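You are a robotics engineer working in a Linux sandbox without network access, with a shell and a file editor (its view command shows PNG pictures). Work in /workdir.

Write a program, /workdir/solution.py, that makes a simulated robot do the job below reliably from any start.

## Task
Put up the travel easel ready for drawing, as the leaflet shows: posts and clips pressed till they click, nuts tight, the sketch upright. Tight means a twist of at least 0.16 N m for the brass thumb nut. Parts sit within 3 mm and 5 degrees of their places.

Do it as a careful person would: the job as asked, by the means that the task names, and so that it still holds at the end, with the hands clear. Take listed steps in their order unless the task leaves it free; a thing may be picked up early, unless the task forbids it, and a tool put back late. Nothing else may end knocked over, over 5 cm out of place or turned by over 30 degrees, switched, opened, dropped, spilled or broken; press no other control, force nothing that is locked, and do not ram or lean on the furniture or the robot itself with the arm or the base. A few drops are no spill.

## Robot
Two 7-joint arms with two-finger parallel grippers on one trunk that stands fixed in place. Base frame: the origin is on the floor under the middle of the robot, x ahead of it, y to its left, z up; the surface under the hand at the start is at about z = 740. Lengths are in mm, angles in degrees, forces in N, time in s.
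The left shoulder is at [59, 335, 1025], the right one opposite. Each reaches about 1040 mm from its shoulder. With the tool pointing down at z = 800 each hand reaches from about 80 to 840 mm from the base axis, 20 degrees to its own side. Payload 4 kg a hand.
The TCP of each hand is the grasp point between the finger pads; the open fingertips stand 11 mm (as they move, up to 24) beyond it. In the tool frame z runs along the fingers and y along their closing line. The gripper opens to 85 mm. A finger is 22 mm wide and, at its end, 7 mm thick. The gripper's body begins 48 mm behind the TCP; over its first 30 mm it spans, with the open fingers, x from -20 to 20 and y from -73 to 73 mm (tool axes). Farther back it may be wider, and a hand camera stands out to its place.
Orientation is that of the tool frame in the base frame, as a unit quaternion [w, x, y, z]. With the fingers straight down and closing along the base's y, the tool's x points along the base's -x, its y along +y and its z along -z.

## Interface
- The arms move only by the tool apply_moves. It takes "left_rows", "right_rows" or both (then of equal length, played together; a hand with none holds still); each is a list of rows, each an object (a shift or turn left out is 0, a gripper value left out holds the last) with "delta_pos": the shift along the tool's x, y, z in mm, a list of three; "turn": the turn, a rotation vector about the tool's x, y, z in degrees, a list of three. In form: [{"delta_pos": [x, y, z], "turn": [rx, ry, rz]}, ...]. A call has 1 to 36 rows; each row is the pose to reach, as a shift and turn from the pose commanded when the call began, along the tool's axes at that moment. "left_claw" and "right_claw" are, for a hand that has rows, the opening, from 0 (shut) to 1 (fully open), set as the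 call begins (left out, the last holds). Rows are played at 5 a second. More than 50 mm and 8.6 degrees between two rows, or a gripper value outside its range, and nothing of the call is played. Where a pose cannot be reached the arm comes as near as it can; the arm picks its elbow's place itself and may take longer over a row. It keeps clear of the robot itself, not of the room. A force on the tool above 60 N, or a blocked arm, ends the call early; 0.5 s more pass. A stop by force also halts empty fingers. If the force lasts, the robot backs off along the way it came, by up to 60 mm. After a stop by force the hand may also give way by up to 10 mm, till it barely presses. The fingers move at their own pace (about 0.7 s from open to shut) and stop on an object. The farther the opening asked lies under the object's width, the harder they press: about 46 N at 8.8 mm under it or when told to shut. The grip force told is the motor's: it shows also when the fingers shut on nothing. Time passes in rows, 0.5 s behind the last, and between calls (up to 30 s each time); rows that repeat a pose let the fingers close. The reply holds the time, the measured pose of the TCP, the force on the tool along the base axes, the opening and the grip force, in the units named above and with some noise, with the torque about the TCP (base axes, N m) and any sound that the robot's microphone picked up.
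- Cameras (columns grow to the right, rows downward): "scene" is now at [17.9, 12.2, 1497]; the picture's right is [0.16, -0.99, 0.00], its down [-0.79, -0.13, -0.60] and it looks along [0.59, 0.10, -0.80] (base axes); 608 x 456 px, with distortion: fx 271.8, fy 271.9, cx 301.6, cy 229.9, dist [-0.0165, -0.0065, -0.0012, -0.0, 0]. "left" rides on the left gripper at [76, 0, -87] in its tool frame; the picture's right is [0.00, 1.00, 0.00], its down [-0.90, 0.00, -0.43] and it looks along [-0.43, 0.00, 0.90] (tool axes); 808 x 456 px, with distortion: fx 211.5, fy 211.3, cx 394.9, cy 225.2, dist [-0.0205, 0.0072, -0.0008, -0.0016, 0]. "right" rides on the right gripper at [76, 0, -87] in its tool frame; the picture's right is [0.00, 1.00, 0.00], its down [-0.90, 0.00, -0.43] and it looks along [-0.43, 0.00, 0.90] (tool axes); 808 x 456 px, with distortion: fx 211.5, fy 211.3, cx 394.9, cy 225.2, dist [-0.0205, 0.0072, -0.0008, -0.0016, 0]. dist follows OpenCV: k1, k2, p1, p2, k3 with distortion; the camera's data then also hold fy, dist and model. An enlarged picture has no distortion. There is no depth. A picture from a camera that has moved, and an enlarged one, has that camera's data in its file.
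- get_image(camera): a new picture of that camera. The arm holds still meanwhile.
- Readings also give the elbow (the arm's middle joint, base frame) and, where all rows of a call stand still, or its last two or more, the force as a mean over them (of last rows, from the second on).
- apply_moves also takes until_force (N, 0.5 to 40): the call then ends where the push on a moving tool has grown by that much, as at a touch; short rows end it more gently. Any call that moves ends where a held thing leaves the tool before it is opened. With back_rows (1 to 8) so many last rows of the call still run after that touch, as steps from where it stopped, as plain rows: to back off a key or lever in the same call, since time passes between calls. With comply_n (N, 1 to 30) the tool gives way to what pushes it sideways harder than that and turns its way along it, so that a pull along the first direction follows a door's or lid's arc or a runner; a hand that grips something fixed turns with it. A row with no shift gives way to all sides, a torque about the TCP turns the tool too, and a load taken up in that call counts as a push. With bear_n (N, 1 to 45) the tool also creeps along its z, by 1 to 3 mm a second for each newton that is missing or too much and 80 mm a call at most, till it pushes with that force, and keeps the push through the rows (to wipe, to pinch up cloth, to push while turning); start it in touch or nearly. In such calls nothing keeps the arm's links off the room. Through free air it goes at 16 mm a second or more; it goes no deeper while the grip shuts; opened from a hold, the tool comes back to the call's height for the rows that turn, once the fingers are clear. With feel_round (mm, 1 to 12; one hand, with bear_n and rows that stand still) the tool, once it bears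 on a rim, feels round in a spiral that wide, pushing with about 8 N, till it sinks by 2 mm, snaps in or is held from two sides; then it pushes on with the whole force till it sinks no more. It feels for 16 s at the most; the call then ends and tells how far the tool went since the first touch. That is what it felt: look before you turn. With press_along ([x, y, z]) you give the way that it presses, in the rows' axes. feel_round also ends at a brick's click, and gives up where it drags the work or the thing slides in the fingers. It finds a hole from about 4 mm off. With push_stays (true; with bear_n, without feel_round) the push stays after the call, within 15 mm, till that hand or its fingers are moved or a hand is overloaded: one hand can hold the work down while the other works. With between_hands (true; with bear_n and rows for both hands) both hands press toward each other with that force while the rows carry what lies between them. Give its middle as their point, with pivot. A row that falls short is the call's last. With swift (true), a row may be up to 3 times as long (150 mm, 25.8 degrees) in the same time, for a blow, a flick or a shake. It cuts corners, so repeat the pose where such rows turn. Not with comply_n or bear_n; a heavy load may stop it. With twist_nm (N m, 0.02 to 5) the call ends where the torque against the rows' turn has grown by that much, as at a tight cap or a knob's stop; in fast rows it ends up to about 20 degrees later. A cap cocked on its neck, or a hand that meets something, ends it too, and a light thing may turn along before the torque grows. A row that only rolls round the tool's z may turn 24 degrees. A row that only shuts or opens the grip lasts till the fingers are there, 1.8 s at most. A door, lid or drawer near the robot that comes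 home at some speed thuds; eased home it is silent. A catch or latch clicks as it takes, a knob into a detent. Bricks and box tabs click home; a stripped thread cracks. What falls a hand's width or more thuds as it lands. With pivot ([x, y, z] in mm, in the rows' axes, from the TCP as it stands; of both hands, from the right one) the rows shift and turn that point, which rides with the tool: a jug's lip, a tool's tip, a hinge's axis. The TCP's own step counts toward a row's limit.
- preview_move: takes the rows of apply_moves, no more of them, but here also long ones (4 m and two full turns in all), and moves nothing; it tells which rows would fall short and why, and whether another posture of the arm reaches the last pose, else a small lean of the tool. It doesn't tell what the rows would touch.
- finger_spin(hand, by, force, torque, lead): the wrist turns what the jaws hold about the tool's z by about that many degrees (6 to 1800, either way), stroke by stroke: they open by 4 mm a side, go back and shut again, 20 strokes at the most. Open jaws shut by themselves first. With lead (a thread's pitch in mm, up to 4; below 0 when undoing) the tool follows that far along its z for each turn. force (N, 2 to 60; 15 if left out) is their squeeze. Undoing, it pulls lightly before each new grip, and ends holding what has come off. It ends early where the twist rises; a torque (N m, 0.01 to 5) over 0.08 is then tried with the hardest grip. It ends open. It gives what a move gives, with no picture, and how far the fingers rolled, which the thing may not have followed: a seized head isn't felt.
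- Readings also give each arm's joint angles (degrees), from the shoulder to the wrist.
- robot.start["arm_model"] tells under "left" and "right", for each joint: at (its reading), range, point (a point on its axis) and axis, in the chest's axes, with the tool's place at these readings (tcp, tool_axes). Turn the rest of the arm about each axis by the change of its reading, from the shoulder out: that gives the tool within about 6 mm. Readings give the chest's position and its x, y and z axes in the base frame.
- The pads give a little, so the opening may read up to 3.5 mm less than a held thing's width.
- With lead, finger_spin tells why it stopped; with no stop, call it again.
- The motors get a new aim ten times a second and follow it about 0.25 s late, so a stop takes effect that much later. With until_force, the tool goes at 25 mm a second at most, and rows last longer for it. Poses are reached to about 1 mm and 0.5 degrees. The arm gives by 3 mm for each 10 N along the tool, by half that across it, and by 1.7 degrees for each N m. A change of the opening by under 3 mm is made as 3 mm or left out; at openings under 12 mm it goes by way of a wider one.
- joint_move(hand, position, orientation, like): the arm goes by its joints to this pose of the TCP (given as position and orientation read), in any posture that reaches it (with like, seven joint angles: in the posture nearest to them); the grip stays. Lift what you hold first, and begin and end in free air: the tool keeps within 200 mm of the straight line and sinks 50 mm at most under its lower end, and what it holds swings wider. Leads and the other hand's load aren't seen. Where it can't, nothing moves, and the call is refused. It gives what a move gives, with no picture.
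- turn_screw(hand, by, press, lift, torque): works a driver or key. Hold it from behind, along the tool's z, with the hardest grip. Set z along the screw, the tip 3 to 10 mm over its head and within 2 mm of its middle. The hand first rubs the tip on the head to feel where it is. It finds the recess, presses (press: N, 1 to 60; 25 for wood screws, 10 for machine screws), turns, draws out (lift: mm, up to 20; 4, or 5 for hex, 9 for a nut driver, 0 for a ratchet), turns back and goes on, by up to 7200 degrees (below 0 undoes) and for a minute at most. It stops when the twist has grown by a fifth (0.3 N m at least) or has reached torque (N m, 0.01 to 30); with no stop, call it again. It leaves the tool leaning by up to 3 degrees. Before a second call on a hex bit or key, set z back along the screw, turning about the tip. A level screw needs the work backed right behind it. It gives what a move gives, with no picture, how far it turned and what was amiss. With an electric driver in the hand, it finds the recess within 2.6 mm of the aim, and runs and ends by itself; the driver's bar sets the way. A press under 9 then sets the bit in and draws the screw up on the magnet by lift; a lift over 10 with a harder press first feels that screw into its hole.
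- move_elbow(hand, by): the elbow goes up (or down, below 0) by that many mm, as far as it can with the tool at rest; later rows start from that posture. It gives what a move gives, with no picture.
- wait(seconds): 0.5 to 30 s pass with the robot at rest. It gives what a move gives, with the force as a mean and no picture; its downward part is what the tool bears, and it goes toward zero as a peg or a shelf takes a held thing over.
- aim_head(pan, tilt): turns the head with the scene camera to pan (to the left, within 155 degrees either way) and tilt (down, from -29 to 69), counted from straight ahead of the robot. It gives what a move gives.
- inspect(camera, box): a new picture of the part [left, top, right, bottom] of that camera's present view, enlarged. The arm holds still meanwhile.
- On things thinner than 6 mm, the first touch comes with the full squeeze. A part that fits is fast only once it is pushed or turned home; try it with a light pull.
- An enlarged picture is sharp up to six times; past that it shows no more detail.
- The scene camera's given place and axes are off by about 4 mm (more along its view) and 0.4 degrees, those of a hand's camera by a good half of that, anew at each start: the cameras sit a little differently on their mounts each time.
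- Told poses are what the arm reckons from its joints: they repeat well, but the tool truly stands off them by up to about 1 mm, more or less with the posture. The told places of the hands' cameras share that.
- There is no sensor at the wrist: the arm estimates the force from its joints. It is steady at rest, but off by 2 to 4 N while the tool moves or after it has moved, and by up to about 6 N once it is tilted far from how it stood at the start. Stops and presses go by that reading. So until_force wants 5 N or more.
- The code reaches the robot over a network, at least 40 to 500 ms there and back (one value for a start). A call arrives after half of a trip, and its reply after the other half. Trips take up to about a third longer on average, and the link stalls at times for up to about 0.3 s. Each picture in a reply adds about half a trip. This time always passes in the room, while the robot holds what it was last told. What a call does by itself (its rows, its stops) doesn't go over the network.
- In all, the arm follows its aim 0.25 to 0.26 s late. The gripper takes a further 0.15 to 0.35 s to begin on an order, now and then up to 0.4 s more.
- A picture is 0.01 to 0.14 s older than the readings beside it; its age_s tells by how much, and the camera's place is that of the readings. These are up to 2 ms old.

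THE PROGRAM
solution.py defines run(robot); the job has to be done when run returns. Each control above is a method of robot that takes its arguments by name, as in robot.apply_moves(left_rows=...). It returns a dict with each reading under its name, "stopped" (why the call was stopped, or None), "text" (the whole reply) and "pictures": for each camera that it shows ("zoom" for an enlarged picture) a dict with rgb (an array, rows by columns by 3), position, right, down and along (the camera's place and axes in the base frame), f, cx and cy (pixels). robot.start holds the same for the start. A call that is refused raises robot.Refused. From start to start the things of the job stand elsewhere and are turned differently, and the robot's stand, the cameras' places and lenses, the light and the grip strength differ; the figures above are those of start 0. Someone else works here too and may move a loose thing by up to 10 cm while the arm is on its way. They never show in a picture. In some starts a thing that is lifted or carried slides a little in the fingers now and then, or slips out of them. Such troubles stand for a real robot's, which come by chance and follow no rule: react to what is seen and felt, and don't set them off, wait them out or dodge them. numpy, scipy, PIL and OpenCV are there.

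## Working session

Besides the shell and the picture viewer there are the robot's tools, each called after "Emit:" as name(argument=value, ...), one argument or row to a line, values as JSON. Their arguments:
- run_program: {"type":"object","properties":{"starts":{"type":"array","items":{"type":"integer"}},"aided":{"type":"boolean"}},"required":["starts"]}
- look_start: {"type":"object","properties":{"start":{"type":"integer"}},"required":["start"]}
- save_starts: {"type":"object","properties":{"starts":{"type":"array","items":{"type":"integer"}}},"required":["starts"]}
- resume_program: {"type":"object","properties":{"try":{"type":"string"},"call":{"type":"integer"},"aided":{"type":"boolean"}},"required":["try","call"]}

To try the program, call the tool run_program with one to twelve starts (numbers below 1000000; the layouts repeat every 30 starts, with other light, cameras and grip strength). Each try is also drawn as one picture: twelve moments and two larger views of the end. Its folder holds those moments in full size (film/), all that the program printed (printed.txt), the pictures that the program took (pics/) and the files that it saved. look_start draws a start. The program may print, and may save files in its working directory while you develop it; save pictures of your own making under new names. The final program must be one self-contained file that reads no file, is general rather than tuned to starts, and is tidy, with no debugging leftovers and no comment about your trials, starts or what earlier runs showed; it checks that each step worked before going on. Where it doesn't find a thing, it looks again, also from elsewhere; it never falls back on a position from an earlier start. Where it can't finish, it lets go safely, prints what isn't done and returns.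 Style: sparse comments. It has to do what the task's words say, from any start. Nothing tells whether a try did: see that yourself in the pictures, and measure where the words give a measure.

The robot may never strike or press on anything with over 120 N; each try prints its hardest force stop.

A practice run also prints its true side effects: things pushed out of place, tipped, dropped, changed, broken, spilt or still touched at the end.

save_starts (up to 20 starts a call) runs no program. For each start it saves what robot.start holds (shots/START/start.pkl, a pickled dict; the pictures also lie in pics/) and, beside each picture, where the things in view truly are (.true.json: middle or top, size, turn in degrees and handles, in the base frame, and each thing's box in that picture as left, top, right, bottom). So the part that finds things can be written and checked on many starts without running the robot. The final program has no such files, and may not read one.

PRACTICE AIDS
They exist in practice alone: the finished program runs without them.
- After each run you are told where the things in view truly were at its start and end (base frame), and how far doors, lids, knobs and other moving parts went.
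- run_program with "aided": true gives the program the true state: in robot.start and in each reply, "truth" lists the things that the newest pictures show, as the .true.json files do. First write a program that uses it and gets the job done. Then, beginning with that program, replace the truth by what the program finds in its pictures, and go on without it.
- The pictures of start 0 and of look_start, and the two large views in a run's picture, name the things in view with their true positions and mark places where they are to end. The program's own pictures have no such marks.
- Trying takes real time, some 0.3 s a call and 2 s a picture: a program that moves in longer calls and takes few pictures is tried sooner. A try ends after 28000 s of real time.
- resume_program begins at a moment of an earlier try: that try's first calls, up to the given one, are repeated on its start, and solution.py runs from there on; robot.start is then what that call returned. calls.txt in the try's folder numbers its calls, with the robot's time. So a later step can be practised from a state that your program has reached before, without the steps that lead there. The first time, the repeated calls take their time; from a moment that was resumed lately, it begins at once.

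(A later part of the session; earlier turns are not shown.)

```bash
cd /workdir/dev; cat e_robot.py f_table.py
```

```text
# ---------------------------------------------------------------- the arms

UPPER_ARM, FOREARM, WRIST = 420.8, 314.3, 309.5
DOWN = turn(Y, 180)
HOVER = 70.0


class Rig:
    """The robot's calls and its latest readings. Catches are clicks heard and nuts come tight."""

    def __init__(self, robot):
        self.robot, self.last = robot, robot.start
        self.lenses = robot.start['pictures']
        self.greys = {name: table_grey(picture) for name, picture in self.lenses.items()}
        self.catches = 0

    def call(self, method, **arguments):
        try:
            reply = getattr(self.robot, method)(**arguments)
        except self.robot.Refused as refusal:
            raise Trouble(f'{method} was refused: {refusal}')
        if 'left_position' in reply:
            self.last = reply
        self.catches += bool(re.search(r'heard.*(snap|click)|rose to the torque', reply['text']))
        return reply

    def enlarge(self, camera, middle, zoom):
        size = np.array(self.lenses[camera]['rgb'].shape[1::-1])
        half = size / 2 / np.clip(zoom, 1.01, 6)
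        middle = np.clip(middle, half, size - half)
        corners = np.r_[middle - half, middle + half].round().astype(int)
        return self.call('inspect', camera=camera, box=corners.tolist())['pictures']['zoom']


class Hand:
    def __init__(self, rig, name):
        self.rig, self.name = rig, name
        self.side = 1 if name == 'left' else -1
        self.shoulder = np.add(rig.last['chest position'], (59, 335.3 * self.side, 0))
        self.home = pose((400, 570 * self.side, 1030), Z * (180 + 9 * self.side)) @ DOWN
        self.mount = MOUNT
        self.thing = self.held = None
        self.idle_force = np.zeros(3)

    def reading(self, name):
        return self.rig.last[f'{self.name}_{name}']

    @property
    def pose(self):
        w, x, y, z = self.reading('orientation')
        return pose(self.reading('position'), Rotation.from_quat([x, y, z, w]).as_rotvec(degrees=True))

    @property
    def width(self):
        return self.reading('width')

    def posture(self, T):
        """Stretch of the arm, lean of the upper arm, bend of the wrist and roll of the last joint."""
        z = T[..., :3, 2]
        line = T[..., :3, 3] - WRIST * z - self.shoulder
        stretch, way = np.linalg.norm(line, axis=-1, keepdims=True), unit(line)
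        along = (UPPER_ARM ** 2 - FOREARM ** 2 + stretch ** 2) / (2 * stretch)
        elbow = way * along + unit(Z - way * way[..., 2:]) * np.sqrt(np.maximum(UPPER_ARM ** 2 - along ** 2, 0))
        axis = np.cross(line - elbow, z)
        roll = np.degrees(np.arctan2((axis * T[..., :3, 0]).sum(-1), -(axis * T[..., :3, 1]).sum(-1)))
        return stretch[..., 0], angle(way, Z) - angle(way, elbow), angle(line - elbow, z), -roll * self.side

    def strain(self, T):
        """A cost that grows toward the limits of the arm and of the room, and is infinite beyond them."""
        stretch, lean, bend, roll = self.posture(T)
        wrist = T[..., :3, 3] - WRIST * T[..., :3, 2]
        aside = np.abs(wrist[..., 1])
        trunk = np.hypot(np.maximum(wrist[..., 0], 0), np.maximum(aside - 330, 0))
        other = np.hypot(wrist[..., 0] - 120, wrist[..., 1] + self.shoulder[1])
        shares = np.array([ramp(stretch, 680, 727), ramp(stretch, 380, 290), ramp(lean, 18, 3), ramp(bend, 95, 112),
                           0.7 * ramp(bend, 25, 5), ramp(np.abs(roll), 120, 165),
                           ramp(trunk, 260, 125), ramp(aside, 610, 690), 0.9 * ramp(other, 200, 90)])
        return np.where(shares.max(0) < 1, 2 * (shares ** 2).sum(0), np.inf)

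    def within_reach(self, T, lean=3):
        """The pose, shifted level till the arm is neither stretched nor its upper half near upright."""
        line = T[:3, 3] - WRIST * T[:3, 2] - self.shoulder
        out, elbow = np.hypot(*line[:2]), carry(turn(Y, lean), Z * UPPER_ARM)
        near, far, beyond = np.sqrt(np.maximum(np.square([290, 727, FOREARM]) - (line[2] - [0, 0, elbow[2]]) ** 2, 0))
        return moved(T, np.r_[line[:2], 0] * (np.clip(out, max(near, elbow[0] + beyond), far) / out - 1))

    def drifted(self, limit):
        """Whether the arm has left its usual posture, with the elbow up, by more than this angle."""
        joints = self.reading('joint angles')
        return joints[1] < 3 or abs(joints[2]) > limit or abs(joints[4]) > 120

    def rows(self, poses):
        rows, back, last = [], inv(self.pose), np.zeros(3)
        for T in poses:
            short = rotvec(back @ T)
            last = min(short, short - 360 * unit(short), key=lambda way: np.linalg.norm(way - last))
            rows.append({'delta_pos': (back @ T)[:3, 3].tolist(), 'turn': last.tolist()})
        return rows

    def reaches(self, poses):
        rows = self.rows(poses[::-(len(poses) // 36 + 1)][::-1])
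        return 'short' not in self.rig.call('preview_move', **{f'{self.name}_rows': rows})['text']

    def move(self, poses, width=None, **how):
        """One call through the poses."""
        if width is not None:
            how[f'{self.name}_claw'] = float(np.clip(width / 85, 0, 1))
        reply = self.rig.call('apply_moves', **{f'{self.name}_rows': self.rows(poses)}, **how)
        if self.thing and 'left the tool' in reply['text']:
            lost, self.thing = self.thing, None
            lost.upset = True
            if lies(lost.shape, lost.last):
                lost.last = laid(lost.shape, self.pose @ self.held)
            raise Trouble(f'the {lost.kind} slipped out')
        return reply

    def follow(self, poses, width=None):
        """Goes through the poses in free air."""
        for start in range(0, len(poses), 20):
            part = poses[start:start + 20]
            stopped = self.move(part + part[-1:], width)['stopped']
            if not stopped and 2.5 < apart(self.pose, part[-1])[0] < 30:
                stopped = self.move(blend(self.pose, part[-1], 10) + part[-1:])['stopped']
            self.idle_force = np.array(self.reading('wrist_force'))
            distance, twist = apart(self.pose, part[-1])
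            if stopped or distance > 8 or twist > 4:
                raise Trouble(f'the {self.name} hand stopped short: {stopped}')

    def line(self, T, width=None, step=30):
        self.follow(blend(self.pose, T, step), width)

    def feel(self, T, force, slow=0):
        """Goes straight to T, slowly at both ends, or till it meets this force; gives what is left."""
        start = self.pose
        length = np.linalg.norm(T[:3, 3] - start[:3, 3])
        marks = [0]
        while marks[-1] < length:
            gentle = marks[-1] < slow or marks[-1] > length - 10
            marks.append(min(marks[-1] + (1.5 if gentle else max(4, length / 18)), length))
        poses = []
        for mark in marks[1:] + marks[-1:]:
            poses.append(start @ pose(rotvec=rotvec(inv(start) @ T) * min(mark / 8, mark / length + 0.5, 1)))
            poses[-1][:3, 3] += (T[:3, 3] - start[:3, 3]) * mark / length
        self.move(poses, until_force=force)
        return (T[:3, 3] - self.pose[:3, 3]) @ unit(T[:3, 3] - start[:3, 3])

    def press(self, way, force, along=(0, 0, 0), **how):
        """Pushes one way with this force, sliding along if told to, and keeps the push; gives how far it went."""
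        start = self.pose
        poses = [start] * 5 + blend(start, moved(start, along), 4)
        self.move(poses, bear_n=float(np.clip(force - self.idle_force @ way, 1, 45)),
                  press_along=(way @ start[:3, :3]).tolist(), **how)
        return (self.pose - start)[:3, 3] @ way

    def withdraw(self):
        self.line(self.within_reach(self.pose @ shift(z=-HOVER)), step=15)

    def untangle(self, T):
        """Goes to a pose by the joints, into the usual posture."""
        x, y, z, w = Rotation.from_matrix(T[:3, :3]).as_quat()
        self.rig.call('joint_move', hand=self.name, position=T[:3, 3].tolist(), orientation=[w, x, y, z],
                      like=[-35, 20, 0, 88, 0, 72, 26])

    def jaws(self, width):
        return self.move([self.pose], width)

    def look(self, points):
        """An enlarged picture of the points."""
        place, lens = self.pose @ self.mount, self.rig.lenses[self.name]
        size = np.array(lens['rgb'].shape[1::-1])
        seen = carry(inv(place), points)
        uv = np.clip(lens['f'] * seen[:, :2] / np.maximum(seen[:, 2:], 1) + (lens['cx'], lens['cy']), 0, size)
        picture = self.rig.enlarge(self.name, (uv.min(0) + uv.max(0)) / 2, (size / (np.ptp(uv, axis=0) + 16)).min())
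        view = View(picture, place, self.rig.greys[self.name])
        view.blockers = [(gripper(round(self.width), False), self.pose, 1.5)]
        return view

    def calibrate(self):
        """Finds how the camera sits on the hand from the open fingers in its picture."""
        pads = open_pads()
        view = self.look(carry(self.pose, np.vstack([pads.corners, pads.corners + 15 * Z])))
        view.place, view.blockers, T = MOUNT, [], np.eye(4)
        for reach in (7, 1.5):
            fit = Fit(pads, T, view, give=(4, 4, 4, 0.25, 0.25, 0.25), axes=MOUNT, reach=reach)
            T = fit.pose
        self.mount = inv(T) @ MOUNT
        return fit.support > 0.7


# ---------------------------------------------------------------- what is on the table

KIT = ('base', 'leaflet', 'rack', 'holder', 'cradle', 'ledge', 'rail', 'arm', 'arm', 'bottle', 'eraser',
       'nut', 'nut', 'short post', 'short post', 'clip', 'clip')
FITTINGS = ('leaflet', 'rack', 'holder', 'cradle')
GENTLE, ROUND, SHEETS = ('eraser', 'bottle'), ('nut', 'bottle'), ('board', 'pad')
PLAIN = {'clip': 0.8}
AREA = ((170, 900), (-660, 740))
LEVEL = (5, 5, 0.05, 0.05, 0.05, 5)
NEARLY_LEVEL = (5, 5, 0.6, 0.25, 0.25, 5)
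ROUGH = (6, 6, 4, 0.5, 0.5, 6)
STOWED = (5, 5, 0.5, 1.5, 1.5, 5)
LOOSE = (5, 5, 5, 6, 6, 6)


class Thing:
    """A thing is upset if it may lie any way up: after a fall, or once it was not where it had been."""

    def __init__(self, kind, carrier=None, slot=None):
        self.kind, self.shape = kind, SHAPES[kind]
        self.carrier, self.slot = carrier, slot
        self.pose = self.last = None
        self.upset = False

    @property
    def middle(self):
        return carry(self.pose, self.shape.middle)

    def corners(self, margin=0):
        return carry(self.pose, self.shape.corners + margin * unit(self.shape.corners - self.shape.middle))

    def cloud(self):
        return carry(self.pose, self.shape.skin(int(np.clip(self.shape.radius / 30, 3, 8)))[:, :3])


def laid(shape, T):
    """The pose nearest to T in which the shape rests on the table."""
    rest = max(shape.rests, key=lambda rest: rest[2, :3] @ T[2, :3])
    middle = shift(*carry(T, shape.middle))
    T = middle @ pose(rotvec=swing(T[:3, :3] @ rest[2, :3], Z)) @ inv(middle) @ T
    return moved(T, -Z * headroom(shape, T))


def lies(shape, T):
    return max(apart(laid(shape, T), T)) < 1.5


def usual_rest(kind):
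    """How a thing of this kind is laid out."""
    T = {'short post': turn(Y, 90), 'clip': UPRIGHT}.get(kind)
    return np.eye(4) if T is None else moved(T, -Z * carry(T, SHAPES[kind].corners)[:, 2].min())


@functools.cache
def distinct_rests(kind):
    """The ways in which a part can lie, with only one of those that look the same."""
    rests, twins = [], TWINS.get(kind, [np.eye(4)])
    for T in sorted(SHAPES[kind].rests, key=lambda T: -T[2, 2].round(1) - 0.01 * T[2, 0]):
        if all(angle(T[2, :3], (rest @ twin)[2, :3]) > 20 for rest in rests for twin in twins):
            rests.append(T)
    return rests


def likest(kind, T, wanted):
    """Of the poses in which a part looks as it does at T, the nearest to a wanted one."""
    if kind in ROUND:
        return frame(T[:3, 3], wanted[:3, 1], T[:3, 2])
    return min((T @ twin for twin in TWINS.get(kind, [np.eye(4)])), key=lambda T: apart(T, wanted)[1])


def propped(shape, T, eye, cloud):
    """The pose in which a shape that is seen at T comes to rest on the table and on a cloud of points."""
    relief = np.full((512, 512), TABLE)
    np.maximum.at(relief, tuple((cloud[:, :2] // 4).astype(int).T), cloud[:, 2])
    relief = cv2.morphologyEx(relief, cv2.MORPH_CLOSE, np.ones((3, 3)))
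    middle, skin = carry(T, shape.middle), shape.skin(4)[:, :3] - shape.middle
    tilts = Rotation.from_rotvec(box(range(-12, 13, 2), range(-12, 13, 2), (0,)), degrees=True)
    T = T.copy()
    for _ in range(4):
        options = tilts.as_matrix() @ T[:3, :3]
        points = skin[::len(skin) // 1500 + 1] @ options.transpose(0, 2, 1)
        under = relief[tuple(np.moveaxis((points[..., :2] + middle[:2]) // 4, 2, 0).astype(int))]
        heights = (under - points[..., 2]).max(1)
        best = np.argmin(heights + tilts.magnitude())
        middle = eye + (middle - eye) * (heights[best] - eye[2]) / (middle[2] - eye[2])
        T[:3, :3], T[:3, 3] = options[best], middle - options[best] @ shape.middle
    return T


def wide_fit(shape, T, view, others, give, spans=None, axes=None, reach=3.0):
    """The fit from T, or a clearly better one from farther round it."""
    if axes is None:
        axes = frame(carry(T, shape.middle), T[:3, np.abs(T[2, :3]).argmin()], Z)
    best, around = Fit(shape, T, view, others, give, axes, reach), T
    for turning in (1, 0) if spans else ():
        if best.support < 0.9:
            for start in sweep(view, shape, around, [(s, at, 0.6) for s, at in others],
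                               np.multiply(spans, np.repeat([1, turning], 3)), around @ inv(T) @ axes, 2 + turning):
                fit = Fit(shape, start, view, others, give, start @ inv(T) @ axes, 2)
                best = fit if fit.score > best.score + 0.03 else best
        around = best.pose
    return best


def best_fit(kind, shape, T, view, others, give=LEVEL, spans=None, reach=3.0):
    """The best of the fits from T and from the poses that look much like it."""
    middle, lying = shift(*shape.middle), kind in GRIPS and lies(shape, T)
    starts = [T @ middle @ alike @ inv(middle) for alike in ALIKE.get(kind, [np.eye(4)])]
    fits = [wide_fit(shape, laid(shape, T) if lying else T, view, others, give, spans, reach=reach) for T in starts]
    return max(fits, key=lambda fit: fit.score + 0.01 * (fit is fits[0]))


class Table:
    """The easel, the parts that are still loose and the things that they stand in."""

    def __init__(self):
        self.things = []
        for kind in KIT:
            thing = Thing(kind)
            self.things += [thing] + [Thing(rider, thing, slot) for rider, slot in RIDERS.get(kind, ())]
        self.easel = self.things[0]
        self.members = [(self.easel.shape, np.eye(4))]
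        self.seen_spots, self.blanks = [], []

    def known(self, *but):
        return [thing for thing in self.things if thing.pose is not None and thing not in but]

    def others(self, *but):
        return [(thing.shape, thing.pose) for thing in self.known(*but)]

    def attach(self, thing, place):
        self.things.remove(thing)
        self.members.append((thing.shape, place))
        self.easel.shape = Shape.union(self.members)

    def riders(self, thing):
        return [rider for rider in self.things if rider.carrier is thing]

    def forget(self, thing):
        thing = thing.carrier or thing
        thing.upset = thing.kind in GRIPS
        for member in [thing] + self.riders(thing):
            if member.pose is not None:
                member.last, member.pose = member.pose, None

    def clear(self, thing, T):
        """Whether a thing at T would be outside of all the others."""
        return all(gap(thing.shape, T, other.cloud()) > -3
                   and gap(other.shape, other.pose, carry(T, [thing.shape.middle])) > 0 for other in self.known(thing))

    def blank(self, thing, T):
        """Whether the head was wrong before about such a thing at T."""
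        return any(kind == thing.kind and np.linalg.norm(spot - carry(T, thing.shape.middle)) < 20
                   for kind, spot in self.blanks)

    def search(self, thing, shape, view, area, rests, piled=False):
        """Fits of a thing's shape among what the others leave unexplained, the likeliest last."""
        others, part = self.others(thing), thing.kind in GRIPS
        least = 0.4 if area is AREA else 0.7
        tints, headings = unexplained(view, others, piled), (-130, -50) if thing.kind == 'leaflet' else (0, 360)
        found = sorted((item for rest in rests for item in Search(view, tints, shape, rest).best(area, headings)
                        if item[0] > 0.3), key=lambda item: -item[0])
        if piled:
            cloud = np.vstack([other.cloud() for other in self.known(thing)])
            found = [(score, propped(shape, T, view.place[:3, 3], cloud)) for score, T in found[:14]]
        found = [(score, T) for score, T in found if not (area is AREA and self.blank(thing, T))
                 and (not lies(shape, T) if piled else not part or self.clear(thing, T))]
        fits, give = [], LOOSE if piled else LEVEL if part else ROUGH
        for score, T in found[:10]:
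            if area is not AREA or not fits or score > fits[-1][0] - 0.75:
                spans = (8, 8, 0, 0, 0, 12) if thing.upset and score > found[0][0] - 0.1 else None
                fit = best_fit(thing.kind, shape, T, view, others, give, spans, 3 + shape.radius / 40)
                if fit.support > least and fit.score > 0.28 and (score + fit.score > 0.88 or fit.support > 0.75):
                    fits = sorted(fits + [(score + fit.score, fit)], key=lambda item: item[0])
        return [fit for _, fit in fits]

    def find(self, thing, view, area=AREA, any_way=False):
        """Looks for a thing, with what rides in it, where it last was and then all over the area."""
        riders, shape, part, fits = self.riders(thing), thing.shape, thing.kind in GRIPS, []
        if riders:
            shape = Shape.union([(shape, np.eye(4))] + [(rider.shape, rider.slot) for rider in riders])
        if thing.last is not None and not any_way and not (area is AREA and self.blank(thing, thing.last)):
            fit = wide_fit(shape, thing.last, view, self.others(), LEVEL if part else ROUGH, (8, 8, 0, 0, 0, 5))
            if fit.good and fit.score > 0.28 and (area is AREA or fit.support > 0.7):
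                fits = [fit]
        for piled in (False, True)[:1 + any_way]:
            rests = distinct_rests(thing.kind) if any_way else [usual_rest(thing.kind)]
            fits = fits or self.search(thing, shape, view, area, rests, piled)
        if fits:
            T = fits[-1].pose
            thing.pose = T if part else frame(np.r_[T[:2, 3], TABLE], np.cross(Z, T[:3, 0]), Z)
            thing.upset |= any_way
            self.seen_spots += [] if thing.upset else [thing.middle[:2]]
            for rider in riders:
                rider.pose = thing.pose @ rider.slot
            for rider in riders:
                rider.pose = best_fit(rider.kind, rider.shape, rider.pose, view, self.others(rider), reach=2).pose

    def shows(self, view, thing):
        points = carry(thing.pose, thing.shape.edges[::10, :3])
        return view.seen(points, [(shape, T, 1) for shape, T in self.others(thing)]).mean() > 0.6

    def measure(self, thing, view):
        """Fits a thing in a close view; forgets it and gives false if it is not there."""
        shape = thing.shape
        give = NEARLY_LEVEL if thing is self.easel or lies(shape, thing.pose) else LOOSE if thing.upset else STOWED
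        fit = best_fit(thing.kind, shape, thing.pose, view, self.others(thing, thing.carrier), give,
                       (21, 21, 0, 0, 0, 2 if thing is self.easel else 10))
        fits = [(fit, give)]
        if thing.upset:
            area, rests = np.add.outer(thing.middle[:2], (-50, 50)), distinct_rests(thing.kind)
            fits += [(rival, NEARLY_LEVEL) for rival in self.search(thing, shape, view, area, rests)]
            rests = [moved(rest, Z * headroom(shape, thing.pose)) for rest in rests]
            fits += [(rival, LOOSE) for rival in self.search(thing, shape, view, area, rests, True)]
        fit, give = max(fits, key=lambda item: item[0].evidence * item[0].good * (0.85 if item[1] is LOOSE else 1))
        if fit.good:
            thing.pose = laid(shape, fit.pose) if give is NEARLY_LEVEL else fit.pose
        else:
            self.blanks.append((thing.kind, thing.middle))
            self.forget(thing)
        return fit.good

    def review(self, view):
        """Forgets the things that the view shows to be gone."""
        for thing in self.known():
            if thing.pose is not None and thing.kind not in FITTINGS and self.shows(view, thing):
                fit = Fit(thing.shape, thing.pose, view, self.others(thing), LEVEL, reach=3)
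                if fit.score < 0.28 or fit.support < 0.4:
                    self.forget(thing)

    def find_lost(self, view, area=AREA):
        for any_way in (False, True):
            for thing in self.things:
                if thing.pose is None and thing.carrier is None and (thing.kind in GRIPS or not any_way):
                    self.find(thing, view, area, any_way)

    def lacks(self, kind=None):
        """The things that have not been found: all of them, or those needed to fit a part of this kind."""
        lost = [thing for thing in self.things if thing.pose is None]
        at_hand = any(thing.kind == kind for thing in self.known())
        return [thing for thing in lost if kind is None or thing is self.easel or thing.kind == kind and not at_hand]

    def free_spots(self, radius, spacing, count):
        """Spots with room round them between the things, spread over the table's middle."""
        cloud = cKDTree(np.vstack([thing.cloud() for thing in self.known()])[::5, :2])
        hull = ConvexHull(self.seen_spots).equations
        spots = box(range(260, 720, 15), range(-380, 400, 15), (TABLE,))
        spots = spots[(spots[:, :2] @ hull[:, :2].T + hull[:, 2]).max(1) < 0]
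        room = cloud.query(spots[:, :2])[0]
        merit = np.minimum(room, radius + 50) - 0.1 * np.hypot(spots[:, 0] - 450, spots[:, 1])
        chosen = []
        for k in np.argsort(-merit):
            if room[k] > 25 and len(chosen) < count and all(np.linalg.norm(spots[k] - spot) > spacing for spot in chosen):
                chosen.append(spots[k])
        return chosen
```

```bash
cd /workdir/dev; cat g_plan.py; cat h_job.py
```

```text
# ---------------------------------------------------------------- choosing grips and ways

GAP, SEATED = 14.0, 2.8


class Seat:
    """A place for a part on the easel.

    The part goes in by depth, against the direction out, and is let go at the pose release.
    Where the hand has more to do after that, it must also reach its grip on the pose sequel.
    """

    def __init__(self, name, kind, place, depth, out=None, release=None, sequel=None):
        self.name, self.kind, self.place, self.depth, self.sequel = name, kind, place, depth, sequel
        self.out = place[:3, 2] if out is None else out
        self.release = place if release is None else release

    def turned(self, T):
        return Seat(self.name, self.kind, self.place @ T, self.depth, self.out, self.release @ T, self.sequel)


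POSTS = [Seat(f'the {side} {kind}', kind, shift(x, y, DECK), 16)
         for kind, y in (('tall post', POST_Y), ('short post', -POST_Y))
         for side, x in (('left', -POST_X), ('right', POST_X))]


def steady(kind, rest):
    """Whether a part may be left lying so between two grips."""
    up = rest[2, :3]
    if 'post' in kind:
        return abs(up[2]) < 0.5
    if kind == 'clip':
        return abs(up[0]) < 0.5 and up[1] > -0.5
    return up[2] > 0.99 and kind not in SHEETS or kind == 'nut' and up[0] > 0.94


class Surroundings:
    """The room that a hand has while it handles a thing."""

    def __init__(self, table, thing=None):
        sure = [other for other in table.known(thing) if other is table.easel or thing and other is thing.carrier]
        self.sure, self.rough = (np.vstack([np.zeros((1, 3))] + [other.cloud() for other in group])
                                 for group in (sure, table.known(thing, *sure)))
        self.all = np.vstack([self.sure, self.rough])

    def room(self, shape, T):
        return min(gap(shape, T, self.all), headroom(shape, T))

    def grip_cost(self, T, width):
        """What it costs to close on something at T; infinite where the hand would hit something."""
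        shape = gripper(round(width + SPARE))
        T = T @ shift(z=fingertip(width) - fingertip(width + SPARE))
        if headroom(shape, T) < 1.2 or gap(shape, T, self.sure) < 0.8:
            return np.inf
        near = min(gap(shape, T, self.rough), self.room(gripper(85), T @ shift(z=-HOVER)))
        return np.inf if near < 1.5 else 5 * ramp(near, 10, 1.5) ** 2


def pose_cost(hand, T, lift):
    """What the arm's reach and the camera's view cost at tool poses, hovering and lifted too."""
    lifted = T.copy()
    lifted[..., :3, 3] += lift
    strain = np.maximum.reduce([hand.strain(T), hand.strain(T @ shift(z=-HOVER)), hand.strain(lifted)])
    tilt, slant = angle(T[..., :3, 2], -Z), angle(T[..., :3, :3] @ MOUNT[:3, 2], -Z)
    return np.where(tilt > 66, np.inf, strain + (tilt / 55) ** 2 + 2.5 * ramp(slant, 45, 80) ** 2)


class Plan:
    """The cheapest chain of grips that takes a thing to a goal, set down on the way if need be.

    Stops are (pose, lift, toll, seat); the starts have an infinite toll, the goals have none. Room is
    checked only for the grips that a chain uses, and the search is repeated till a whole chain has passed.
    """

    def __init__(self, hands, table, thing, stops, failed):
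        self.thing, self.grips = thing, GRIPS[thing.kind]
        self.around = Surroundings(table, thing)
        twins = TWINS[thing.kind] if thing.upset and thing.kind in TWINS else [np.eye(4)]
        self.stops = [(thing.pose @ twin, Z * 35, np.inf, None) for twin in twins] + stops
        self.tolls = np.array([toll for _, _, toll, _ in self.stops])
        self.costs = np.full((len(self.stops), len(hands), len(self.grips.poses)), np.inf, np.float32)
        sights = inv(self.grips.poses @ MOUNT)[:, 1:3] @ np.c_[thing.shape.corners, np.ones(len(thing.shape.corners))].T
        for costs, (T, lift, toll, seat) in zip(self.costs, self.stops):
            tools = T @ self.grips.poses
            free = headroom(gripper(round(self.grips.widths.max())), tools) > 1.2
            free &= ~self.grips.makeshift | (seat is None)
            if thing.kind == 'nut' and toll == 0:
                free &= self.grips.leans == 0
            for k, hand in enumerate(hands):
                costs[k, free] = pose_cost(hand, tools[free], lift)
                if seat and seat.sequel is not None:
                    costs[k] += hand.strain(table.easel.pose @ seat.sequel @ self.grips.poses)
        for hand, grip in failed:
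            self.costs[:, hands.index(hand)] += 1.5 * (np.abs(self.grips.poses - grip)[:, :3, :3].max((1, 2)) < 0.1)
        self.costs += self.grips.costs / 2 + 0.8 * (sights.sum(1).min(1) < 0)
        self.checked = set()
        self.cost, self.legs = self.cheapest()
        while not all([self.passes(stop, grip) for *ends, _, grip in self.legs for stop in ends]):
            self.cost, self.legs = self.cheapest()

    def cheapest(self):
        costs = self.costs.reshape(len(self.stops), -1)
        to_go, rounds = np.where(self.tolls == 0, 0, np.inf), []
        for _ in range(4):
            setting = costs + np.float32(to_go + self.tolls)[:, None]
            taking = costs + setting.min(0)
            rounds.append((taking, setting))
            to_go = np.where(self.tolls == 0, 0, taking.min(1))
        stop, legs = to_go[np.isinf(self.tolls)].argmin(), []
        cost = to_go[stop]
        while self.tolls[stop] > 0 and np.isfinite(cost):
            taking, setting = rounds.pop()
            option = taking[stop].argmin()
            legs.append((stop, setting[:, option].argmin(), *divmod(option, len(self.grips.poses))))
            stop = legs[-1][1]
        return cost, legs

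    def room_cost(self, stop, grip):
        return self.around.grip_cost(self.stops[stop][0] @ self.grips.poses[grip], self.grips.widths[grip])

    def passes(self, stop, grip):
        """Whether a grip has all the room it wants; if not, the stop's grips are costed for room, once."""
        T, _, toll, seat = self.stops[stop]
        if seat is None and np.isfinite(toll) and gap(self.thing.shape, T, self.around.all) < 20:
            self.costs[stop] = np.inf
        elif stop in self.checked or self.room_cost(stop, grip) == 0:
            return True
        self.checked.add(stop)
        for other in np.flatnonzero(np.isfinite(self.costs[stop]).any(0)):
            self.costs[stop, :, other] += self.room_cost(stop, other)
        return False


def ways(hand, goal, around, width, floor):
    """Paths to a goal that keep the hand and its load clear and above a floor, the lowest first."""
    start, shapes = hand.pose, [(gripper(round(width)), np.eye(4))]
    if hand.thing:
        shapes.append((hand.thing.shape, hand.held))
    for level in np.arange(min(start[2, 3], goal[2, 3]), 1200, 22):
        up, over = (hand.within_reach(moved(T, Z * max(level - T[2, 3], 0))) for T in (start, goal))
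        options = []
        for laps in (0, 1, -1):
            across = [hand.within_reach(T, 14) for T in blend(up, over, 40, laps=laps)[:-1]] + [over]
            rolls = np.unwrap(hand.posture(np.array([start] + across))[3], period=360)
            rolls += 360 * round((hand.reading('joint angles')[6] - rolls[0]) / 360)
            options.append((abs(rolls[-1]), across))
        across = min(options, key=lambda option: option[0])[1]
        checks = [T for A, B in zip([up] + across, across) for T in blend(A, B, 22, 5)]
        if all(headroom(shape, T @ held) > floor and around.room(shape, T @ held) > 18
               for T in checks for shape, held in shapes):
            yield [T for A, B in zip([start, up] + across, [up] + across + [goal]) for T in blend(A, B, 42, 8.3)
                   if max(apart(A, B)) > 0.3] + [goal]


# ---------------------------------------------------------------- handling

class Worker:
    """Finds parts, takes them and sets them down."""

    def __init__(self, robot):
        self.rig = Rig(robot)
        self.hands = [Hand(self.rig, name) for name in ('left', 'right')]
        self.table = Table()
        self.easel = self.table.easel
        self.head_error, self.sightings = np.eye(4), []
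        self.part, self.failed, self.tried = None, [], None

    def glide(self, hand, goal, width=None):
        """Goes to a pose over everything on the table; false if the arm would not follow."""
        around = Surroundings(self.table, hand.thing)
        floor = 180 if self.easel.pose is None else 0
        for path in itertools.islice(ways(hand, goal, around, max(width or 0, hand.width), floor), 0, 5, 2):
            if hand.reaches(path):
                hand.follow(path, width)
                return True
        return False

    def send_home(self, hand):
        home = moved(hand.home, Z * 110) if hand.thing else hand.home
        if not self.glide(hand, home, None if hand.thing else 85):
            hand.line(hand.within_reach(moved(hand.pose, Z * max(home[2, 3] - hand.pose[2, 3], 1))))
            hand.untangle(home)
        elif hand.drifted(25):
            with contextlib.suppress(Trouble):
                hand.untangle(home)

    def travel(self, hand, goal, width=None):
        if not self.glide(hand, goal, width):
            self.send_home(hand)
            if not self.glide(hand, goal, width):
                raise Trouble(f'the {hand.name} hand has no way there')

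    def park(self, but=None):
        for hand in self.hands:
            if apart(hand.pose, hand.home)[0] > 15 and (hand is not but or hand.drifted(50)):
                self.send_home(hand)

    def overview(self):
        self.park()
        self.rig.call('aim_head', pan=4, tilt=53)
        picture = stitch([self.rig.enlarge('scene', (u, v), 3) for v in (150, 295) for u in (108, 304, 500)])
        return View(picture, camera_pose(picture) @ self.head_error, self.rig.greys['scene'])

    def choices(self, tools, width, spare):
        """The tool poses that leave room round the hand, as (cost, hand, pose), the easiest first."""
        around = Surroundings(self.table, self.part)
        options = [(cost, hand, T) for hand in self.hands for cost, T in zip(pose_cost(hand, tools, Z), tools)]
        for cost, hand, T in sorted(options, key=lambda option: option[0]):
            if np.isfinite(cost) and around.room(gripper(width), T) > spare:
                yield cost, hand, T

    def reach_for(self, tools, width, spare, hover=HOVER):
        """Takes the hand that suits best to just before one of the tool poses."""
        for _, hand, T in self.choices(np.array(tools), width, spare):
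            self.park(but=hand)
            self.travel(hand, T @ shift(z=-hover), 85)
            return hand, T
        raise Trouble('neither hand reaches there')

    def hover(self, spot, distance=330):
        """Takes the hand that can best look down on a spot there."""
        tools = []
        for yaw, lean in itertools.product(yaws(12), (15, 30, 45)):
            T = yaw @ turn(Y, lean) @ DOWN
            eye = T @ MOUNT
            tools.append(moved(T, spot - eye[:3, 3] - distance * (eye[:3, 2] + 0.15 * eye[:3, 1])))
        return self.reach_for(tools, 85, 25, 0)[0]

    def correct_head(self, view, rough):
        """Finds how the head's camera sits from its sightings, and shifts what only it has seen."""
        rays, points = map(np.array, zip(*self.sightings))
        told = view.place @ inv(self.head_error)

        def misses(error):
            seen = carry(inv(told @ pose(error[:3], error[3:])), points)
            return np.r_[np.cross(seen, rays).ravel() / 1.2, error / (4, 4, 6, 0.4, 0.4, 0.4)]

        error = least_squares(misses, np.zeros(6), loss='soft_l1').x
        self.head_error = pose(error[:3], error[3:])
        view.place = told @ self.head_error
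        for thing in self.table.known():
            if thing in rough:
                ray, offset = view.place[:3, :3] @ rough[thing], view.place[:3, 3] - thing.middle
                thing.pose = moved(thing.pose, offset - ray * offset[2] / ray[2])

    def confirm(self, view, finds):
        """Looks from above at what the head has found; true if all of it is there."""
        rough, blanks = {thing: unit(carry(inv(view.place), thing.middle)) for thing in finds}, len(self.table.blanks)
        while things := [thing for thing in self.table.known() if thing in rough and thing.kind not in FITTINGS]:
            near = np.array([thing.middle for thing in things if np.linalg.norm(thing.middle - things[0].middle) < 240])
            spot = (near.min(0) + near.max(0) + 2 * things[0].middle) / 4
            try:
                hand = self.hover(spot)
            except Trouble:
                del rough[things[0]]
                continue
            close = hand.look(spot + square(150, 0))
            for thing in things:
                if thing.pose is not None and (thing is things[0] or self.table.shows(close, thing)):
                    ray = rough.pop(thing)
                    if not self.table.measure(thing, hand.look(thing.corners(40)) if thing.upset else close):
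                        self.table.find(thing.carrier or thing, close, np.add.outer(spot[:2], (-170, 170)))
                    elif not thing.upset:
                        self.sightings.append((ray, thing.middle))
                        self.correct_head(view, rough)
        return len(self.table.blanks) == blanks

    def survey(self):
        """Looks from the head for what has moved or is missing."""
        view = self.overview()
        self.table.review(view)
        for _ in range(3):
            known = self.table.known()
            self.table.find_lost(view)
            if self.confirm(view, self.table.known(*known)):
                break

    def find_lost(self, kind=None):
        """Finds what is missing, if need be by searching from above."""
        self.survey()
        spots = [carry(thing.last, thing.shape.middle)[:2] for thing in self.table.lacks() if thing.last is not None]
        for spot in spots + list(itertools.product((660, 360), (-420, -140, 140, 420))):
            if self.table.lacks():
                with contextlib.suppress(Trouble):
                    view = self.hover(np.r_[spot, TABLE]).look(np.r_[spot, TABLE] + square(150, 0))
                    self.table.find_lost(view, np.add.outer(spot, (-170, 170)))
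        for thing in self.table.lacks(kind or 'base'):
            raise Trouble(f'the {thing.kind} is not to be seen')

    def take_stock(self):
        for hand in self.hands:
            if not (hand.calibrate() or hand.calibrate()):
                hand.mount = MOUNT
        self.find_lost()

    def stops(self, thing, seat, spacing):
        """Where a thing may be set down: its seat, a free socket, or the table."""
        E = self.easel.pose
        stops = [(E @ seat.release @ same, E[:3, :3] @ seat.out * (seat.depth + GAP), 0, seat.turned(same))
                 for same in SAME.get(seat.kind, [np.eye(4)])]
        if 'post' in seat.kind:
            for socket in self.free_sockets(thing):
                for yaw in yaws(4):
                    loose = Seat(None, seat.kind, socket.place @ yaw @ shift(z=3), socket.depth - 3)
                    stops.append((E @ loose.place, Z * (loose.depth + GAP), 2.5, loose))
        rests = [rest for rest in thing.shape.rests
                 if steady(thing.kind, rest) or thing.upset and angle(rest[2, :3], thing.pose[2, :3]) < 3]
        spots = self.table.free_spots(thing.shape.radius, spacing, 50000 // spacing ** 2)
        for spot, yaw, rest in itertools.product(spots, yaws(12), rests):
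            stops.append((shift(*spot) @ yaw @ rest, Z * GAP, 3.5, None))
        return stops

    def free_sockets(self, thing):
        taken = [place for _, place in self.table.members[1:]]
        taken += [inv(self.easel.pose) @ other.pose for other in self.table.known(thing, self.easel)]
        return [seat for seat in POSTS if all(apart(seat.place, place)[0] > 20 for place in taken)]

    def plan(self, things, seat):
        """The best plan for any of the things; the table is searched more closely for room if need be."""
        for spacing in (70, 35):
            plan = min((Plan(self.hands, self.table, thing, self.stops(thing, seat, spacing), self.failed)
                        for thing in things), key=lambda plan: plan.cost)
            if plan.legs:
                break
        return plan

    def bring(self, seat, chosen=None):
        """Takes a part in a grip that suits its seat; gives the hand and the seat, turned to suit the grip."""
        for _ in range(10):
            plan = self.plan([chosen] if chosen else [thing for thing in self.table.known() if thing.kind == seat.kind], seat)
            chosen = plan.thing
            if not plan.legs:
                if chosen.upset or lies(chosen.shape, chosen.pose):
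                    self.drag(chosen)
                self.table.forget(chosen)
                raise Trouble(f'the {seat.kind} could not be gripped where it lay')
            start, stop, hand, grip = plan.legs[0]
            hand = self.hands[hand]
            self.tried = hand, plan.grips.poses[grip]
            if not self.take(hand, chosen, plan.stops[start][0], plan.grips.poses[grip], plan.grips.widths[grip]):
                continue
            T, _, toll, target = plan.stops[stop]
            if toll == 0:
                return hand, target
            if target:
                self.insert(hand, target)
            else:
                self.lay_down(hand, T)
            self.let_go(hand, lying=target is None)
        raise Trouble(f'the {seat.kind} does not keep still')

    def drag(self, thing):
        """Presses on a part with the shut fingers and draws it into the open, or over from its side."""
        around, cloud, options = Surroundings(self.table, thing), thing.cloud(), []
        top = cloud[np.argmax(cloud[:, 2] - 0.3 * np.linalg.norm((cloud - thing.middle)[:, :2], axis=1))]
        for way in (yaw[:3, 0] * length for yaw in yaws(16) for length in (30, 70)):
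            gaps = [gap(thing.shape, moved(thing.pose, way * t), around.all) for t in np.linspace(0, 1, 9)]
            if min(gaps) > min(gaps[0], 3) - 1:
                astray = np.linalg.norm((top + way)[:2] - (480, 0))
                options.append((0.15 * astray + 20 * unit(way) @ thing.pose[:3, 2] - gaps[-1], way))
        tools = np.array([shift(*top + 5 * Z) @ yaw @ turn(Y, lean) @ DOWN @ shift(z=-fingertip(0))
                          for yaw in yaws(12) for lean in (0, -15, 15, -30, 30)])
        options.sort(key=lambda option: option[0])
        for (_, way), (_, hand, T) in itertools.product(options, self.choices(tools, 0, 1)):
            path = np.array([moved(T, way * t - 5 * Z) for t in (0, 0.5, 1)])
            if np.isfinite(pose_cost(hand, path, Z)).all() and min(around.room(gripper(0), at) for at in path) > 2:
                self.park(but=hand)
                self.travel(hand, T @ shift(z=-HOVER), 0)
                hand.line(T @ shift(z=-8))
                hand.feel(moved(T, -8 * Z), 6)
                hand.press(-Z, 7, along=way)
                thing.pose = moved(thing.pose, way)
                return hand.withdraw()

    def take(self, hand, thing, planned, grip, width):
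        """Looks at a thing once more and lifts it; false if it lies otherwise than was planned for."""
        self.park(but=hand)
        self.travel(hand, planned @ grip @ shift(z=-HOVER), 85)
        if not self.table.measure(thing, hand.look(thing.corners(16))):
            raise Trouble(f'the {thing.kind} is not where it was')
        found = likest(thing.kind, thing.pose, planned)
        T, around = found @ grip, Surroundings(self.table, thing)
        if max(apart(found, planned)) > 12 or np.isinf(around.grip_cost(T, width) + hand.strain(T)):
            return False
        hand.line(T @ shift(z=-32), width + SPARE, step=12)
        if hand.feel(T, 9) < 2.5:
            hand.jaws(width - 4 if thing.kind in GENTLE else 0)
        if abs(hand.width - width + 1) > 3.5:
            hand.jaws(max(hand.width, width) + SPARE)
            hand.withdraw()
            self.table.forget(thing)
            raise Trouble(f'the {thing.kind} did not come between the fingers')
        hand.thing, hand.held = thing, inv(hand.pose) @ found
        hand.held[1, 3] -= carry(hand.held, grip[:3, 3])[1]
        thing.last, thing.pose, thing.carrier = found, None, None
        hand.line(hand.within_reach(moved(hand.pose, Z * 35)), step=9)
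        return True

    def measure_load(self, hand, view):
        """Finds how the part sits in the hand; false if the view does not show it."""
        thing, tool = hand.thing, hand.pose
        fit = wide_fit(thing.shape, tool @ hand.held, view, self.table.others(),
                       (1.2, 0.4, 1.2, 0.4, 0.8, 0.4), (9, 0, 9, 0, 15, 0), tool)
        if fit.support > 0.5:
            hand.held = inv(tool) @ fit.pose
        return fit.support > PLAIN.get(thing.kind, 0.5)

    def measure_easel(self, view, near, loads=()):
        easel = self.easel
        fit = wide_fit(easel.shape, laid(SHAPES['base'], easel.pose), view, self.table.others(easel) + list(loads),
                       (3, 3, 0.6, 0.2, 0.2, 0.5), (12, 12, 0, 0, 0, 2), shift(*near))
        if fit.support < 0.5:
            self.table.forget(easel)
            raise Trouble('the easel is not where it was')
        easel.pose = fit.pose

    def aim(self, hand, seat):
        """Measures the part in the hand and the easel beside it; gives the tool's pose that seats the part."""
        thing, home = hand.thing, self.easel.pose @ seat.release
        corners = np.vstack([carry(T, thing.shape.corners) for T in (home, hand.pose @ hand.held)])
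        view = hand.look((corners[:, None] + box((-25, 25), (-25, 25), (0,))).reshape(-1, 3))
        if not self.measure_load(hand, view) and not self.failed:
            raise Trouble(f'the {thing.kind} is not in the hand as it was taken')
        self.measure_easel(view, home[:3, 3], [(thing.shape, hand.pose @ hand.held)])
        return self.easel.pose @ seat.release @ inv(hand.held)

    def offer(self, hand, seat):
        """Holds the part just off its seat; gives the tool's pose that seats it, and the way out."""
        tool, out = self.easel.pose @ seat.release @ inv(hand.held), self.easel.pose[:3, :3] @ seat.out
        for _ in range(3):
            above = moved(tool, out * (seat.depth + GAP))
            if max(apart(hand.pose, above)) > 25:
                self.travel(hand, above)
            else:
                hand.line(above)
            tool = self.aim(hand, seat)
            if max(apart(moved(tool, out * (seat.depth + GAP)), hand.pose)) < 4:
                break
        return tool, out

    def insert(self, hand, seat):
        """Guides the part into its seat till it stops; gives how far it still stands off."""
        past = 2 if seat.name else 0
        for _ in range(3):
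            tool, out = self.offer(hand, seat)
            hand.line(moved(tool, out * (seat.depth + 4)))
            left = hand.feel(moved(tool, -out * past), 8, slow=10) - past
            if left > SEATED and seat.kind not in SHEETS:
                left -= hand.press(-out, 9, feel_round=4)
                hand.press(-out, 1.5)
            if left < SEATED or seat.kind in SHEETS and left < 8:
                return left
            hand.line(moved(hand.pose, out * (seat.depth + 5 - left)), step=6)
        raise Trouble(f'the {seat.kind} does not go in')

    def lay_down(self, hand, T, height=GAP):
        thing = hand.thing
        self.travel(hand, moved(T, Z * height) @ inv(hand.held))
        self.measure_load(hand, hand.look(carry(hand.pose @ hand.held, thing.shape.corners * 1.6)))
        hand.line(moved(T, Z * (height - 6)) @ inv(hand.held))
        hand.feel(moved(T, -Z * 1.5) @ inv(hand.held), 6)

    def let_go(self, hand, lying=False):
        thing, T = hand.thing, hand.pose @ hand.held
        hand.jaws(hand.width + SPARE)
        thing.pose, hand.thing = laid(thing.shape, T) if lying else T, None
        thing.upset &= lying
        hand.withdraw()

    def empty_hands(self):
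        """Puts back what a hand still holds."""
        for hand in self.hands:
            if hand.thing and hand.width < 3:
                hand.thing = None
            if hand.thing:
                self.lay_down(hand, hand.thing.last, 35)
                self.let_go(hand, lies(hand.thing.shape, hand.thing.last))
                self.part = None
```

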